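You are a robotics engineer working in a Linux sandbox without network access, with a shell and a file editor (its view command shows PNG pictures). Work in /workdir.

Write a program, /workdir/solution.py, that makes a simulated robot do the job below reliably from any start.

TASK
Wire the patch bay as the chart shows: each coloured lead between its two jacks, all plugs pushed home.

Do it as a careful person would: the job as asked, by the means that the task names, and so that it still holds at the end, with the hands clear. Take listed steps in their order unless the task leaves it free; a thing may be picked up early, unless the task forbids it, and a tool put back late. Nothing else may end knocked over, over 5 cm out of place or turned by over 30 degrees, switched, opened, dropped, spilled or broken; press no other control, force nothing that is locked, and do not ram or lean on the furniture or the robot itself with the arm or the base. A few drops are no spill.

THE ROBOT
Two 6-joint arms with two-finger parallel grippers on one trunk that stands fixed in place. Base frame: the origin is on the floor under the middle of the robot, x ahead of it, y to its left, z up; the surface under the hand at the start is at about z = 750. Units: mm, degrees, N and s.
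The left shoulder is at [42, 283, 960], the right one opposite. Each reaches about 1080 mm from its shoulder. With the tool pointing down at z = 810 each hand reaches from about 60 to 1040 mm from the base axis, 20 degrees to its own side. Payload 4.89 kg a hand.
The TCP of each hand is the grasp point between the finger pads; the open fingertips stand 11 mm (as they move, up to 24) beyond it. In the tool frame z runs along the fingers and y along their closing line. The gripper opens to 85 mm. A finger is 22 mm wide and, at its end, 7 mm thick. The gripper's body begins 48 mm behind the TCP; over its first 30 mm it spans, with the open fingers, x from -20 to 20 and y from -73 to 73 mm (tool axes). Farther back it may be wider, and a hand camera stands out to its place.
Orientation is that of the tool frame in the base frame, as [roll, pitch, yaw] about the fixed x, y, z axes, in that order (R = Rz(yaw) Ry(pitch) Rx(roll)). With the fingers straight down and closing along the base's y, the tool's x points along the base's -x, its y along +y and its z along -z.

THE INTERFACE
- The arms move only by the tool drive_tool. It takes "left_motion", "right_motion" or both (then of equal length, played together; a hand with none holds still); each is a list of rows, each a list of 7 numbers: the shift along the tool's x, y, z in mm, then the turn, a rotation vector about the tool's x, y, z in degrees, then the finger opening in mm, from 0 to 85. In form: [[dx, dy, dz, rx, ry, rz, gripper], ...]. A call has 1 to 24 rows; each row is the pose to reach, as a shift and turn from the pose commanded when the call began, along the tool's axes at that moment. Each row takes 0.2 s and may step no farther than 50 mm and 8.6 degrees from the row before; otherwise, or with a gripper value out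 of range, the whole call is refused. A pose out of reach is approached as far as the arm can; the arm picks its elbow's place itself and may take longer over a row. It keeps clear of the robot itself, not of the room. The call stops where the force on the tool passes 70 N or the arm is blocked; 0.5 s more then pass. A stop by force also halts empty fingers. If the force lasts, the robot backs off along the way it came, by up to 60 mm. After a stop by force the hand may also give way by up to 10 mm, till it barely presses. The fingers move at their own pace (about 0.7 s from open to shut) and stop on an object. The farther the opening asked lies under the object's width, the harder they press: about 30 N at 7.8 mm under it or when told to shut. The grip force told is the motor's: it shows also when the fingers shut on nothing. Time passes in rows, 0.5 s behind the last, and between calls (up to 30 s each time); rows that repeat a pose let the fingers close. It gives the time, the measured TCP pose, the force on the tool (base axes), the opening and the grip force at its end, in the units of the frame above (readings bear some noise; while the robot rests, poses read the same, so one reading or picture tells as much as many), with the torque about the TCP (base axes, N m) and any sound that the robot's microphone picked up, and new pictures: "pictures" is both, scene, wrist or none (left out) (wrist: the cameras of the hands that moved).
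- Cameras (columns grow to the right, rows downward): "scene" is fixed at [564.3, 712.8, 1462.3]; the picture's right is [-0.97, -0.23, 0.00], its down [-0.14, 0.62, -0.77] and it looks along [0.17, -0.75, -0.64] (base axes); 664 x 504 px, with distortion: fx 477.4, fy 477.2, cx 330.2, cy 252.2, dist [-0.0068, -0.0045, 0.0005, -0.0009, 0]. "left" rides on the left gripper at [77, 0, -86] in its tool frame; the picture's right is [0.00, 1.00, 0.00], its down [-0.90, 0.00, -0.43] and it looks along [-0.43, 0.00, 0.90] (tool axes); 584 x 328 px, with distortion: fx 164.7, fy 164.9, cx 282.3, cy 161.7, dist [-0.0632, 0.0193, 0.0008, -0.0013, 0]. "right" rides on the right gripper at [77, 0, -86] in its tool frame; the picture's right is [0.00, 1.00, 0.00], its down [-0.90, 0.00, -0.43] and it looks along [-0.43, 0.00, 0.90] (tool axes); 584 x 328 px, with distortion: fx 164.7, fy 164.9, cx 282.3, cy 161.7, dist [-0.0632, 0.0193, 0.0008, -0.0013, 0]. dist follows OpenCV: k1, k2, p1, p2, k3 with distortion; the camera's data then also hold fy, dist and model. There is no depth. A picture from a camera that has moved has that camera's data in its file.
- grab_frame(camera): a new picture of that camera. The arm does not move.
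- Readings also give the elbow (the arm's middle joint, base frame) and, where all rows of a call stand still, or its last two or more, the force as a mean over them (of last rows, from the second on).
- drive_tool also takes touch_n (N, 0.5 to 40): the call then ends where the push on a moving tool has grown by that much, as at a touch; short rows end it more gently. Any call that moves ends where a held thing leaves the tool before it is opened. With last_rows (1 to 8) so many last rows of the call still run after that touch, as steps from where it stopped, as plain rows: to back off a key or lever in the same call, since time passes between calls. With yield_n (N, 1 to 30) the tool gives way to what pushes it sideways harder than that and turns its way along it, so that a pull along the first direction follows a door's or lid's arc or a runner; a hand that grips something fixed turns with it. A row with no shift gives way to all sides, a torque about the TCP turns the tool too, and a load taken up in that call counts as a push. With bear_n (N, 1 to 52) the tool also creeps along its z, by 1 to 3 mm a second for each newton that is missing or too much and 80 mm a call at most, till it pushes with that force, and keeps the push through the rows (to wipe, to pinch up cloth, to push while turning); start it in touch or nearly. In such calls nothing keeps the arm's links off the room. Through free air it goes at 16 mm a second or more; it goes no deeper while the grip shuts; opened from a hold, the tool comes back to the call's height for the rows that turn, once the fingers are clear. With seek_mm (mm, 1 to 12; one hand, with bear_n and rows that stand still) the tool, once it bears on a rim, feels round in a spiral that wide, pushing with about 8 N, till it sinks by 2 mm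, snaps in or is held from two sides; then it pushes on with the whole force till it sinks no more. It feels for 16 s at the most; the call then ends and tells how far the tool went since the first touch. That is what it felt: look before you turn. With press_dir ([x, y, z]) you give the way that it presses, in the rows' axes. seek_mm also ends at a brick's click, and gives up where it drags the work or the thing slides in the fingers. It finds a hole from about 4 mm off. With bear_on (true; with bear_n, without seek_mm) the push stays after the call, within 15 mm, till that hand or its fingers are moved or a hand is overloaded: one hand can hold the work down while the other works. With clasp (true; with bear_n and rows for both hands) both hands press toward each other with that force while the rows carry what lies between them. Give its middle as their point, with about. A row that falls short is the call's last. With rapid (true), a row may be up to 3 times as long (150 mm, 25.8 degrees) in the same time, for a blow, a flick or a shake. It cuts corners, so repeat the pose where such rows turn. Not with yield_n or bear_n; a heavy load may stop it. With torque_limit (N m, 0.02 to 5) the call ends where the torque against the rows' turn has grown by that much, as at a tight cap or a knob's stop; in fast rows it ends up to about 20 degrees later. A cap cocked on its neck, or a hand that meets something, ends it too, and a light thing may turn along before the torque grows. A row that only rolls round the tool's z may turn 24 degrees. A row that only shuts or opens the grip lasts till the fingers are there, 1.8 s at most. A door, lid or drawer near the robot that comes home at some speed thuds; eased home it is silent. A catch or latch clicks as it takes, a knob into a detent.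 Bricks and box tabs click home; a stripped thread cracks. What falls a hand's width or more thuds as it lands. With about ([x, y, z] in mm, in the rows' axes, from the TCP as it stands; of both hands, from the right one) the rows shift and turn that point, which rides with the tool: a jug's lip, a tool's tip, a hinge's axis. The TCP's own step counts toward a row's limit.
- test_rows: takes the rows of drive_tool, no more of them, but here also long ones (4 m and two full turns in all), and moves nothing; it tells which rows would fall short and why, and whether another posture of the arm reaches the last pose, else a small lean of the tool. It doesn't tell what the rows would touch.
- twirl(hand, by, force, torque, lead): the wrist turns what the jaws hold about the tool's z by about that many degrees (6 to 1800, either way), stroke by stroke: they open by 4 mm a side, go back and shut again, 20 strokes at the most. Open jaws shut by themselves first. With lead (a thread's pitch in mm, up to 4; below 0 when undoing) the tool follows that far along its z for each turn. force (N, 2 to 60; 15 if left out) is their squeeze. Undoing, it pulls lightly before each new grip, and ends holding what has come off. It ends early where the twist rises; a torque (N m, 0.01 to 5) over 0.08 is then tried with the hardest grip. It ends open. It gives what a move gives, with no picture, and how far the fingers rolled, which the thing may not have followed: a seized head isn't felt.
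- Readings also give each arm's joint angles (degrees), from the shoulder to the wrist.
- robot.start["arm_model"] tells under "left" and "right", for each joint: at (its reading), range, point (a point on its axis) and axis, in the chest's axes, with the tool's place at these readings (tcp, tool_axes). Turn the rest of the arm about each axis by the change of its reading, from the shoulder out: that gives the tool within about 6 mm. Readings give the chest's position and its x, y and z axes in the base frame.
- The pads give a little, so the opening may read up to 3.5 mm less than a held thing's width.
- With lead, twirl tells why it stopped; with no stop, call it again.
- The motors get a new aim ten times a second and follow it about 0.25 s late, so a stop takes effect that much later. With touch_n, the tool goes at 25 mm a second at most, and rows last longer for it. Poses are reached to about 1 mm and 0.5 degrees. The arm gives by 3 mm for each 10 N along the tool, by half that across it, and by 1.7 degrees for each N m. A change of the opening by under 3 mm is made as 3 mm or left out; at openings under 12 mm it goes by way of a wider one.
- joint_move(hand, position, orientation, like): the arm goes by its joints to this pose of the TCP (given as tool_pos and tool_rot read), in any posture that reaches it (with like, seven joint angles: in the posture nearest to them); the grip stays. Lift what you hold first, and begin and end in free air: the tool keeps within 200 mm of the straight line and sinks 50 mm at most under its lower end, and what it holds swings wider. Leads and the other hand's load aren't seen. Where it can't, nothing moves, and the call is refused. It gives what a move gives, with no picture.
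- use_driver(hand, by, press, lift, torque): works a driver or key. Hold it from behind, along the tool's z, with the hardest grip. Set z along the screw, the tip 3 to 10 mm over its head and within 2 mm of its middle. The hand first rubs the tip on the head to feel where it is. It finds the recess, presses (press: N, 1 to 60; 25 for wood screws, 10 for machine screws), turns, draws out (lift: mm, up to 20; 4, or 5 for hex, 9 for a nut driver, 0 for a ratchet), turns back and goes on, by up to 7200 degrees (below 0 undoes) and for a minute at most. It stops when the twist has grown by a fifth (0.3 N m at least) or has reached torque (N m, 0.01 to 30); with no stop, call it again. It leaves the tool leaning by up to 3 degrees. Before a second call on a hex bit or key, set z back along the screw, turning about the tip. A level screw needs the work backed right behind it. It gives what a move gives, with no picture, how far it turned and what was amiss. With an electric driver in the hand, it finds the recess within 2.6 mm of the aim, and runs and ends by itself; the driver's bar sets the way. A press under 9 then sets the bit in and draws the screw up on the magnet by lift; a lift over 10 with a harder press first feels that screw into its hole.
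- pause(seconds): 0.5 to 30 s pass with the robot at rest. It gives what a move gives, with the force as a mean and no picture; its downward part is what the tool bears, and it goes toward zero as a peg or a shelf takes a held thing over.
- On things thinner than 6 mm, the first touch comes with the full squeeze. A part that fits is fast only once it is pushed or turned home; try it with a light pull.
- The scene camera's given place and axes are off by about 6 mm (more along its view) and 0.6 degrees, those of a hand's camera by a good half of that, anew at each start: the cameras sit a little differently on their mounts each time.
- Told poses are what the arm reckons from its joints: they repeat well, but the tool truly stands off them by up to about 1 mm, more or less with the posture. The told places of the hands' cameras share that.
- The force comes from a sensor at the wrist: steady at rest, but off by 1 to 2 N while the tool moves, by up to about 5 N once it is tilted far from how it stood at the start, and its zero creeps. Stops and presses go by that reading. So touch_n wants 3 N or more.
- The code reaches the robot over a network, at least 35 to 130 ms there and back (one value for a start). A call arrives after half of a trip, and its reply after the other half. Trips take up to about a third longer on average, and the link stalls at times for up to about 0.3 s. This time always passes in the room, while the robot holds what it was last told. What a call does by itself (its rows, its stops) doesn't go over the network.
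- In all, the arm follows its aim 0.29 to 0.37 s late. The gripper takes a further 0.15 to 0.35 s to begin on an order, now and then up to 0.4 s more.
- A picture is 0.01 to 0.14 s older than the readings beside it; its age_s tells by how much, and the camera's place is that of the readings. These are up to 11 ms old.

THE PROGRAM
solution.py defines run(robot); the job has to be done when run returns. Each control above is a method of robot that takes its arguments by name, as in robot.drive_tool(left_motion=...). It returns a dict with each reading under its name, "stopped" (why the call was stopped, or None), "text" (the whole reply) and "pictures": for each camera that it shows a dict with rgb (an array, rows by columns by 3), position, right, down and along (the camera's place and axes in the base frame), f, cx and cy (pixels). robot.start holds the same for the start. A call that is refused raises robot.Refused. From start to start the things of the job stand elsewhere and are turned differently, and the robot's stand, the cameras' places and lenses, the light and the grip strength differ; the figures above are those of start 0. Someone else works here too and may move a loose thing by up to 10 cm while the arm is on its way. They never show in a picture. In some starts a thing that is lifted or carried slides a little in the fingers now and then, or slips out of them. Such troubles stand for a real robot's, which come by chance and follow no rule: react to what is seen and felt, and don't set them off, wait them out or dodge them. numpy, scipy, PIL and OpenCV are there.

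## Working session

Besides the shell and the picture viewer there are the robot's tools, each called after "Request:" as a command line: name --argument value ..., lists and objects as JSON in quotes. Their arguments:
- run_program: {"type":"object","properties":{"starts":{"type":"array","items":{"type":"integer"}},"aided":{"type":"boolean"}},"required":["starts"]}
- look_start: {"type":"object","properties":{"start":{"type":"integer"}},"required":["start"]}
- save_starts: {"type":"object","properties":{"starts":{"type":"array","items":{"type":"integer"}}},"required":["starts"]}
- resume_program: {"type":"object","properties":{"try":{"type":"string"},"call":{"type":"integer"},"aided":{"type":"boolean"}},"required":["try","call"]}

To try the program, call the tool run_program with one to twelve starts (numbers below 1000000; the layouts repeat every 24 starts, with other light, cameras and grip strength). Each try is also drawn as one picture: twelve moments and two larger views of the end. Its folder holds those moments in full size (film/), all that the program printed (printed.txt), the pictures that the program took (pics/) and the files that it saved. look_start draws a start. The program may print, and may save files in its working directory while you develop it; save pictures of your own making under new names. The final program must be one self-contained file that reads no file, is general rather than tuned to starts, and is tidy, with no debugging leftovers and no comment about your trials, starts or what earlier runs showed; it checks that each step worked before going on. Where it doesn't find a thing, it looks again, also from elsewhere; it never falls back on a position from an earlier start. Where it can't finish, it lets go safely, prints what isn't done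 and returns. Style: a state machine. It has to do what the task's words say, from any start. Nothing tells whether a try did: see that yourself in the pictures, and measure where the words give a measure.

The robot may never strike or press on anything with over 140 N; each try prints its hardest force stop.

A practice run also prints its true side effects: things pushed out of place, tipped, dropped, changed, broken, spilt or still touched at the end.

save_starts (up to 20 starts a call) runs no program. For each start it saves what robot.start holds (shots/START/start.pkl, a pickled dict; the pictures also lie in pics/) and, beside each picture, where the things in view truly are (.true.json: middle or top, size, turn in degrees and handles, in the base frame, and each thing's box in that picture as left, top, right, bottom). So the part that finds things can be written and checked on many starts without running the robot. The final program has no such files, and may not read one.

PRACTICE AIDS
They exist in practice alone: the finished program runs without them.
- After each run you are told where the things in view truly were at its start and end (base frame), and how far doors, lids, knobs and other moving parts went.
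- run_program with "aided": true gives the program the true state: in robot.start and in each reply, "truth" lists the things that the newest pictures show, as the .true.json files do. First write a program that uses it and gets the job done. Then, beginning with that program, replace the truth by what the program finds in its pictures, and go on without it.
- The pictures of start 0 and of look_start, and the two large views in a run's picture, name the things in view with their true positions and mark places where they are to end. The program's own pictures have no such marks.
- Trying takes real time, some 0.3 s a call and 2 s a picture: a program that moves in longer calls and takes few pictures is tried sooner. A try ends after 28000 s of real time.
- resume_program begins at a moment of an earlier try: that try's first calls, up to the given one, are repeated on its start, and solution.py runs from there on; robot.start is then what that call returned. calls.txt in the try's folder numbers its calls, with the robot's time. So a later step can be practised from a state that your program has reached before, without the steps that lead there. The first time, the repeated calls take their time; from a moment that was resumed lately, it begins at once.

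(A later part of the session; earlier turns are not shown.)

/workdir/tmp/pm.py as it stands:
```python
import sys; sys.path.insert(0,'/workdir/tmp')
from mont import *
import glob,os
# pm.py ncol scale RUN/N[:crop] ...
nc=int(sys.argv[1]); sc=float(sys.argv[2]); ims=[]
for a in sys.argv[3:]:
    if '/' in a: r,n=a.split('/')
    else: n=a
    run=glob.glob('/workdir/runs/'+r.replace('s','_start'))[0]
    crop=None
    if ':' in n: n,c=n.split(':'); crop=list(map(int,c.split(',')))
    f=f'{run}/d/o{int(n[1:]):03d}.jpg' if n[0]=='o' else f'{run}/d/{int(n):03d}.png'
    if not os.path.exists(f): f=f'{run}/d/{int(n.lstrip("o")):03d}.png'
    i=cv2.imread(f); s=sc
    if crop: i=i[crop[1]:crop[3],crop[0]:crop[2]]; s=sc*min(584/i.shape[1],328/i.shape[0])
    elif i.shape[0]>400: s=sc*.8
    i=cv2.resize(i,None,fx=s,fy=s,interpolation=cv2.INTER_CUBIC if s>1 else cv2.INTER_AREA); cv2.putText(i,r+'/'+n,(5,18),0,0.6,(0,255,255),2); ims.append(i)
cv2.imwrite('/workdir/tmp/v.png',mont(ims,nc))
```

```bash
cd /workdir && grep -n -B3 -A8 "tug" runs/033_start116/log.txt | cut -c1-170; grep -A3 -B3 "tug" runs/033_start219/log.txt | cut -c1-170 | head -30; grep -B2 -A2 "tug" runs/033_start118/log.txt | cut -c1-170; python3 tmp/pm.py 3 1.1 033s116/154 155 156 033s118/182 183 033s115/171; sed -n 150,348p parts/g_space.py
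```

```text
791-[1872.9 c822 p154]       seat [ -0.9   0.9 -30.2] F [ 0.2 -0.2 12.6] 
792-[1878.4 c825 p155] STATE choose_lead orange
793-[1878.4 c825 p155]     route  right [0, 4, 1] [(69.8, 22.6), (1.6, 0.1)]
794:[1885.3 c827 p155]     tug stopped in row 6 (ri [-0.1  0.  -2.4] [-0.   0.1  0.1] [ 875. -268.  883.] 4
795-[1885.3 c827 p155] SETBACK a cord holds the hand back
796-[1885.3 c827 p155] STATE shake_off orange
797-[1888.3 c829 p155] STATE choose_lead orange
798-[1888.3 c829 p155]     route  right [0, 4, 1] [(138.0, 58.1), (1.6, 0.1)]
799-[1915.8 c834 p156]    fixtures: chart [1079.  -51.  750.] -98.0 0.726
800-[1915.8 c834 p156]    fixtures: bay [874. -93. 802.] -90.0 0.04 0.04
801-[1915.8 c834 p156] STATE take_second orange
802-[1915.8 c834 p156]    look_at left [4.5, 4.7] [ 714. -254.  861.]
[ 470.2 c201 p53]    width 14.0 24.4 [-0.3  0.1 -0.3] [-1.  -2.4  0.8]
[ 471.7 c202 p53] STATE bring_first blue
[ 471.7 c202 p53]     route  left [0, 2, 1] [(15.9, 5.7), (1.1, 0.1)]
[ 474.0 c204 p53]     tug stopped in row 2 (le [ 0.1 -0.1 -0. ] [-0.2  0.  -0.1] [622. 392. 805.] 0
[ 476.1 c206 p53]     tug stopped in row 2 (le [-0.8 -1.   0.4] [ 0.6 -0.1  0.1] [622. 391. 806.] 0
[ 478.3 c208 p53]     tug stopped in row 2 (le [-1.6 -0.5  0.2] [-0.   0.2 -0.4] [622. 391. 806.] 0
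[ 480.6 c210 p53]     tug stopped in row 2 (le [-1.4 -0.4  0.5] [-0.7 -0.6  0.2] [622. 392. 805.] 0
[ 480.6 c210 p53] SETBACK a cord holds the hand back
[ 480.6 c210 p53] STATE recover blue
[ 485.6 c211 p53]     route  left [0, 2, 18, 1] [(7.2, 1.6), (0.7, 0.1), (0.9, 0.1)]
[1894.5 c777 p157] STATE bring_first purple
[1894.5 c777 p157]     route  right [0, 2, 23, 1] [(4.1, 0.4), (1.5, 0.1), (0.3, 0.1)]
[1914.7 c780 p157]     tug stopped in row 18 (r [-0.4 -0.4  0.3] [ 0.4 -1.   0.3] [ 792. -198. 1062.] 38
[1919.9 c782 p157]     tug stopped in row 13 (r [ 0.6 -0.8 -0.9] [ 0.  -0.4 -0.4] [ 816. -212. 1072.] 45
[1927.4 c785 p158]    in hand -
[1927.4 c785 p158]    bay 3 [1.5 0.4 0. ] -0.19
--
[2277.5 c929 p183]    rest right [ 454. -350. 1130.] 0.03 -7.7
[2277.5 c929 p183]     route  right [0, 3, 21, 1] [(8.6, 2.3), (0.5, 0.1), (1.1, 0.1)]
[2284.6 c931 p183]     tug stopped in row 6 (ri [-0.5 -0.4  0.8] [-0.2 -1.4  0.7] [ 872. -254.  885.] 4
[2308.9 c935 p184]    fixtures: chart [1116. -131.  750.] -73.7 0.725
[2308.9 c935 p184]    fixtures: bay [866. -88. 802.] -88.7 0.054 0.051
            inside = np.all((things[:, :3] > middle.min(0) - 170) & (things[:, :3] < middle.max(0) + 170), axis=1)
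            local = (things[inside, :3] - p[:, None]).astype(np.float32) @ R.astype(np.float32)
            return shape.distance(local) - things[inside, 3], things[inside, 3], local

        rims = beads(np.concatenate([box.rim(10.0) for box in self.fixtures()] + [box.rim(20.0) for box in clutter.zones]), 0.0)
        cost += penalty(np.minimum(gap, gaps(rims)[0].min(1, initial=FAR)), berth, 0.5)
        cost += penalty(gaps(clutter.rigid)[0].min(1, initial=FAR), 2.0 + berth, -1.0)
        soft, radii, local = gaps(clutter.soft)
        cost += 8.0 * np.sum(shape.between_fingers(local) & (radii > 0), axis=1)
        cost += 12.0 * ramp(np.where(radii > 0, soft + radii, FAR).min(1, initial=FAR), 3.0, -4.0)
        return cost + (np.maximum(berth - soft, 0.0) / (2.0 + 1.5 * radii + berth)).sum(1)

    def _load_cost(self, balls, radii, clutter, boxes):
        dragging = ramp((balls[..., 2] - radii).min(1), TABLE_Z + 10.0, TABLE_Z - 30.0) * (3.0 if clutter.strict else 0.3)
        balls = np.maximum(balls, [-np.inf, -np.inf, TABLE_Z])
        gap = (np.min([box.distance(balls) for box in boxes], axis=0) - radii).min(1)
        leads = (clutter.distance(balls, 90.0) - radii).min(1)
        return (np.minimum(penalty(gap, 25.0, -8.0), np.inf if clutter.strict else 4.0) + 2.0 * ramp(leads, 12.0, -15.0)
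                + dragging + 1.5 * ramp(self.table.margin(balls).min(1), 70.0, -30.0) ** 2)

    def viewpoint(self, arm, points, outlook, taken=()):
        """A pose from which the hand camera shows the points, unlike the views taken: (cost, place, axes)."""
        clutter = self.clutter(strict=True)
        points = points[spread_out(points, np.linalg.norm(points - points.mean(0), axis=1), np.ptp(points, axis=0).max() / 4, 12)]
        target = points.mean(0)
        around = np.array([heading(azimuth) * np.cos(np.radians(elevation)) + UP * np.sin(np.radians(elevation))
                           for azimuth in np.arange(0.0, 360.0, 20.0) for elevation in outlook.elevations])
        eyes = target + np.concatenate([around * distance for distance in outlook.distances])
        sight = unit(target - eyes)
        R = frame(sight, UP)[:, None] @ spin(UP * np.arange(0.0, 360.0, 45.0)[:, None]) @ spin([0.0, CAMERA_TILT - outlook.raised, 0.0])
        p = eyes[:, None] - R @ CAMERA_AT

        local = ((points - p[..., None, :]) @ R - CAMERA_AT) @ CAMERA_AXES
        x, y = np.abs(local[..., 0] / local[..., 2]), local[..., 1] / local[..., 2]
        framed = (x < 1.3) & (y > -0.88) & (y < np.minimum(0.8, 0.55 * np.maximum(x - 0.2, 0.0)))
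        ways = unit(eyes[:, None] - points)
        before = points[:, None] + ways[:, :, None] * np.arange(16.0, 130.0, 6.0)[:, None]
        behind = points[:, None] - ways[:, :, None] * np.arange(0.0, 240.0, 15.0)[:, None]
        hidden = 0.7 * ramp(clutter.distance(before, 20.0).min(-1), 14.0, 6.0)
        if self.bay is not None and self.chart is not None:
            on_chart = (self.chart.box(5.0).distance(behind) < 0) & (behind[..., 2] > TABLE_Z)
            hidden = np.max([hidden, on_chart.any(-1), *((box.distance(before) < 0).any(-1) for box in self.fixtures())], axis=0)
        cost = 10.0 * (1 - framed * (1 - hidden[:, None])).mean(-1) + 4.0 * np.log(np.linalg.norm(eyes - target, axis=1) / 100)[:, None]
        cost += np.abs(arm.kinematics.solve(p, R)[0] - arm.q).max(-1) / 90
        if outlook.side is not None:
            cost += 6.0 * ramp(angle_between(-flat(sight), outlook.side), 45.0, 100.0)[:, None]
        if outlook.twin is not None:
            cost += 3.0 * ramp(np.linalg.norm(np.cross(sight, outlook.twin - target), axis=1), 36.0, 18.0)[:, None]
        for view in taken:
            place, axes = view.pose()
            apart = angle_between(sight, target - place)
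            cost += 7.0 * ramp(np.minimum(apart, 180 - apart), outlook.apart, 5.0)[:, None] ** 2
            cost += ramp(angle_between(R[..., 1], axes[:, 0]), 90.0, 0.0)
        cost += self.cost(arm, p, R, OPEN, clutter, 18.0)
        best = np.unravel_index(np.argmin(cost), cost.shape)
        return cost[best], p[best], R[best]

    def rest_pose(self, arm):
        """Drawn back with the fingers down, far from the middle of the table and out of the scene camera's sight of it."""
        table, base = self.table, arm.kinematics.base
        middle = table.point(table.front + 200, (table.left + table.right) / 2)
        ahead = np.tile(heading(np.arange(-45.0, 56.0, 5.0) * np.sign(base[1])), (3, 1))
        p = flat(base) + np.repeat([400.0, 340.0, 280.0], len(ahead) // 3)[:, None] * ahead + UP * 1130.0
        R = frame(-UP, -ahead)
        cost = self.cost(arm, p, R, WIDE, self.clutter(strict=True), 30.0) - np.linalg.norm(p - middle, axis=1) / 100 - np.abs(p[:, 1]) / 200
        cost += 5.0 * ramp(np.abs(bearing(ahead)), 35.0, 55.0) + 2.5 * ramp(np.linalg.norm(flat(p - base), axis=1), 400.0, 280.0)
        balls, radii = link_balls(arm_links(base, arm.kinematics.solve(p, R)[2], p, R) + [(p, p - 150 * R[:, 2], 70.0, 3)])
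        spots = plane_grid(middle + 70 * table.axes[:, 0], table.axes, (260, (table.left - table.right) / 2 - 50), 65.0)
        hidden = (segment_distance(balls[..., None, :], self.eye, spots.reshape(-1, 3)) < radii[:, None]).any(1)
        best = np.argmin(cost + 30.0 * np.maximum(hidden.mean(-1), 0.04))
        note("   rest", arm.name, p[best].round(), hidden.mean(-1)[best].round(2), cost[best].round(1)) if not arm.parked and hidden.mean(-1)[best] > 0.02 else None  #D
        return p[best], R[best]

    def mark(self, view, looker=None):
        """Notes which pixels of a view show an arm, the chart or the bay."""
        directions = sphere(30)
        for arm in self.arms:
            if arm is not looker:
                for a, b, radius, _ in arm.links + [(arm.p, arm.p - 150 * arm.R[:, 2], 45.0, 0)]:
                    body = np.linspace(a, b, 5)[:, None] + radius * directions
                    view.clear *= 1 - view.cover(body.reshape(-1, 3))
        if self.chart is not None:
            view.on_chart = view.cover(self.chart.box(4.0).rim(10.0))
        if self.bay is not None:
            top = self.bay.box().rim(10.0)
            view.on_bay = view.cover(np.concatenate([top, top - UP * BAY_HEIGHT]), 1)
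        return view


class Route:
    """A way through free air. Only its first and last stretch, straight out and in, may pass close to standing leads.

    If there is no such way, a daring one is taken, whose first and last stretch may lead anywhere.
    A hand with a load never rolls, since that would wind the lead round the fingers."""
    STEP, TURN_STEP, STEP_COST, STOP_COST, ENTANGLING = 18.0, 6.0, 0.06, 0.4, 28.0

    def __init__(self, space, arm, p, R, load):
        self.space, self.arm, self.load, self.kinematics = space, arm, load, arm.kinematics
        self.lenient, self.strict = space.clutter(), space.clutter(strict=True)
        self.nodes, self.exits, self.priced = [arm.q, self.kinematics.solve(p, R)[0]], set(), {}
        self.path, self.daring = [0, 1], False
        if self.leg(0, 1).max() > 0.3:
            self.add_exits()
            self.path = self.explore((1.0, 1.6, 2.2, 1.3))
        if not self.path:
            self.daring = True
            self.path = self.explore((0.5, 1.0, 1.6))
        if not self.path:
            raise Setback("no free way was found")
        note("    route", "DARING" * self.daring, arm.name, self.path, [(self.leg(i, j).sum().round(1), self.leg(i, j).max().round(1)) for i, j in itertools.pairwise(self.path)])  #D

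    def price(self, places, axes, clutter):
        return self.space.cost(self.arm, places, axes, self.arm.span, clutter, 16.0, self.load)

    def posed(self, q, i, j, share):
        """The poses at these joint readings; with a load, tilted so far from the tilt at one node to that at another."""
        places, axes = self.kinematics.pose(q)
        if self.load:
            first, last = self.kinematics.pose(np.array([self.nodes[i], self.nodes[j]]))[1][:, 2]
            axes = swing(turned(axes, first + (last - first) * share), UP) @ axes
        return places, axes

    def sweep(self, i, j, step, turn_step):
        a, b, share = self.nodes[i], self.nodes[j], np.linspace(0, 1, 61)
        places, axes = self.posed(np.linspace(a, b, 61), i, j, share[:, None])
        turns = np.degrees(np.linalg.norm(np.diff(axes, axis=0), axis=(1, 2)) / np.sqrt(2))
        run = np.r_[0.0, np.cumsum(np.maximum(np.linalg.norm(np.diff(places, axis=0), axis=1) / step, turns / turn_step))]
        share = np.interp(np.linspace(0, run[-1], int(run[-1]) + 2)[1:], run, share)[:, None]
        return self.posed(a + (b - a) * share, i, j, share)

    def leg(self, i, j):
        """The costs along a leg. An arm that stands too close to something may draw back from it."""
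        places, axes = self.sweep(i, j, self.STEP, self.TURN_STEP)
        cost = self.price(places, axes, self.lenient if (i, j) in self.exits else self.strict)
        if i == 0 and (i, j) in self.exits:
            excused = self.price(self.arm.p, self.arm.R, self.lenient)
            cost = np.where((cost >= BLOCKED) & (cost < excused + 15.0) & (np.arange(len(cost)) < 5), cost % BLOCKED / 20 + 6.0, cost)
        jumps = np.abs(np.diff(np.r_[[self.nodes[i]], self.kinematics.solve(places, axes)[0]], axis=0)).max(1)
        return cost + self.STEP_COST + BLOCKED * ((jumps > 40.0) | (i > 0) & (cost > self.ENTANGLING))

    def add_free(self, places, axes, count):
        tries = self.kinematics.solve(places, axes)[0]
        detour = sum(np.abs(tries - end).max(1) for end in self.nodes[:2])
        merit = -self.price(places, axes, self.strict) - detour / 80
        free, first = merit > -BLOCKED, len(self.nodes)
        self.nodes += list(tries[free][spread_out(places[free], merit[free], 55.0, count)])
        return range(first, len(self.nodes))

    def add_exits(self):
        for end in (0, 1):
            place, axes = self.kinematics.pose(self.nodes[end])
            ways = [-flat(axes[:, 2]), self.space.table.axes[:, 1]]
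            shifted = np.array([place + UP * up + way * out for up in (0, 50, 110, 190, 260) for out in (0, 70, 150, 240)
                                for way in ways[:1 + (out > 0 and up > 0)]][1:])
            nodes = self.add_free(shifted, np.broadcast_to(axes, (len(shifted), 3, 3)), 9)
            self.exits |= {(node, 1) if end else (0, node) for node in nodes}

    def add_stopovers(self, spread):
        chance, (a, b) = self.space.chance, self.nodes[:2]
        share = np.clip(chance.uniform(-0.3, 1.3, (200, 1)), 0.0, 1.0)
        tries = a + (b - a) * share + spread * chance.uniform([-20, -45, -20, -25, -15, -30], [20, 0, 45, 25, 15, 30], (200, 6))
        self.add_free(*self.posed(tries, 0, 1, np.clip(share + chance.uniform(-0.5, 0.5, (200, 1)), 0.0, 1.0)), 14)

    def explore(self, spreads):
        for spread in spreads:
            self.add_stopovers(spread)
            if self.daring:
                self.exits = {leg for node in range(2, len(self.nodes)) for leg in ((0, node), (node, 1), (0, 1))}
                self.priced = {leg: cost for leg, cost in self.priced.items() if cost < BLOCKED}
            path = self.search()
            if path:
                return path
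        return None

    def search(self):
        """The cheapest path, if there is one. Each leg is priced only once it lies on the path that looks best."""
        places, axes = self.kinematics.pose(np.array(self.nodes))
        own = self.price(places, axes, self.strict)
        turns = np.degrees(np.linalg.norm(axes[:, None] - axes, axis=(2, 3)) / np.sqrt(2))
        steps = np.maximum(np.linalg.norm(places[:, None] - places, axis=2) / self.STEP, turns / self.TURN_STEP)
        weights = self.STOP_COST + 1.5 * self.STEP_COST * steps + 0.5 * own[:, None] + own + BLOCKED * (own[:, None] >= BLOCKED)
        fresh = sorted(self.exits)
        while True:
            self.priced.update({leg: self.STOP_COST + self.leg(*leg).sum() for leg in fresh if leg not in self.priced})
            for leg, weight in self.priced.items():
                weights[leg] = weight
            total, before = csgraph.dijkstra(weights, indices=0, return_predecessors=True)
            if total[1] >= BLOCKED:
                return None
            path = [1]
            while path[0] != 0:
                path.insert(0, int(before[path[0]]))
            fresh = [leg for leg in itertools.pairwise(path) if leg not in self.priced]
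            if not fresh:
                return path

    def poses(self, pace):
        legs = [self.sweep(i, j, 40.0 * pace, 7.4 * pace) for i, j in itertools.pairwise(self.path)]
        return map(np.concatenate, zip(*legs))
```

View /workdir/tmp/v.png

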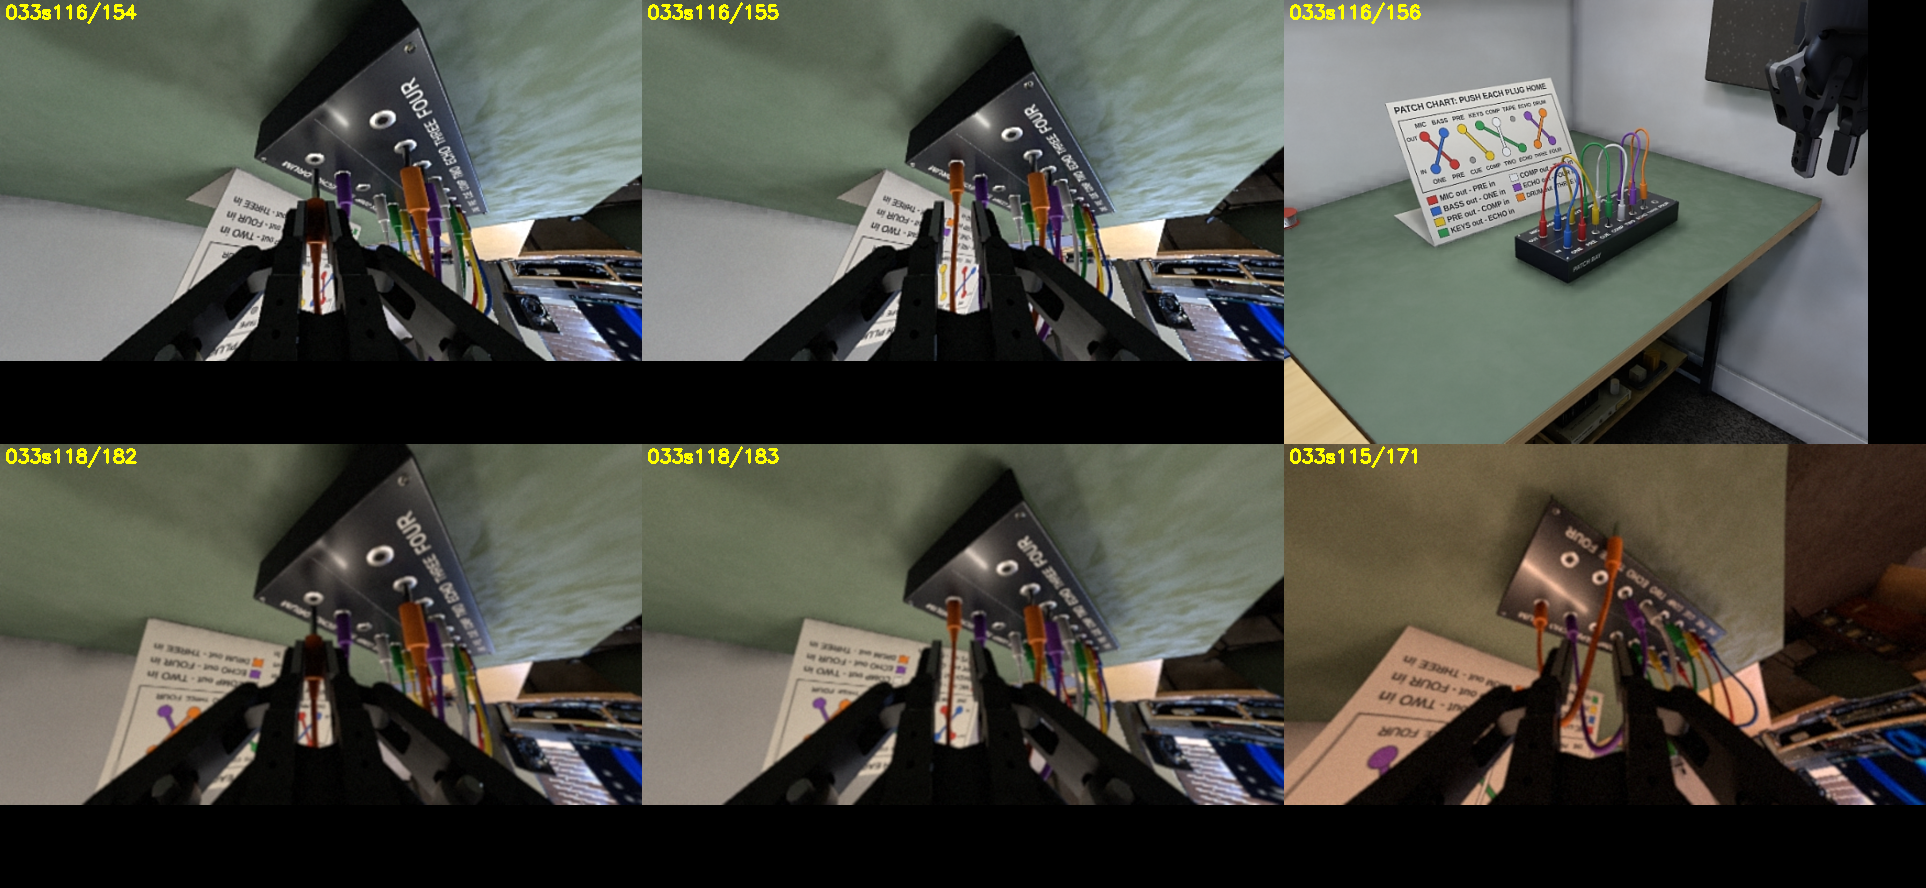

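```bash
cd /workdir && wc -l parts/* && cat build.py && ls runs | tail -15
```

```text
   206 parts/a_base.py
    82 parts/b_hand.py
   170 parts/c_view.py
   231 parts/d_room.py
   366 parts/e_leads.py
   170 parts/f_arm.py
   348 parts/g_space.py
   384 parts/h_plan.py
   125 parts/i_seat.py
   230 parts/j_work.py
   560 parts/k_job.py
  2872 total
import glob,sys,re
parts=[open(f).read() for f in sorted(glob.glob('/workdir/parts/*.py'))]
text=''.join(parts)
if 'final' in sys.argv:
    text=''.join(l for l in text.splitlines(True) if not l.rstrip().endswith('#D'))
else:
    text+=open('/workdir/devhead.py').read()
    for extra in sys.argv[1:]: text+='\n'+open(extra).read()
compile(text,'solution.py','exec')
open('/workdir/solution.py','w').write(text); print(len(text.splitlines()),'lines')
032_start203
032_start204
032_start209
033_start101
033_start105
033_start113
033_start115
033_start116
033_start118
033_start216
033_start217
033_start218
033_start219
033_start222
033_start223
```

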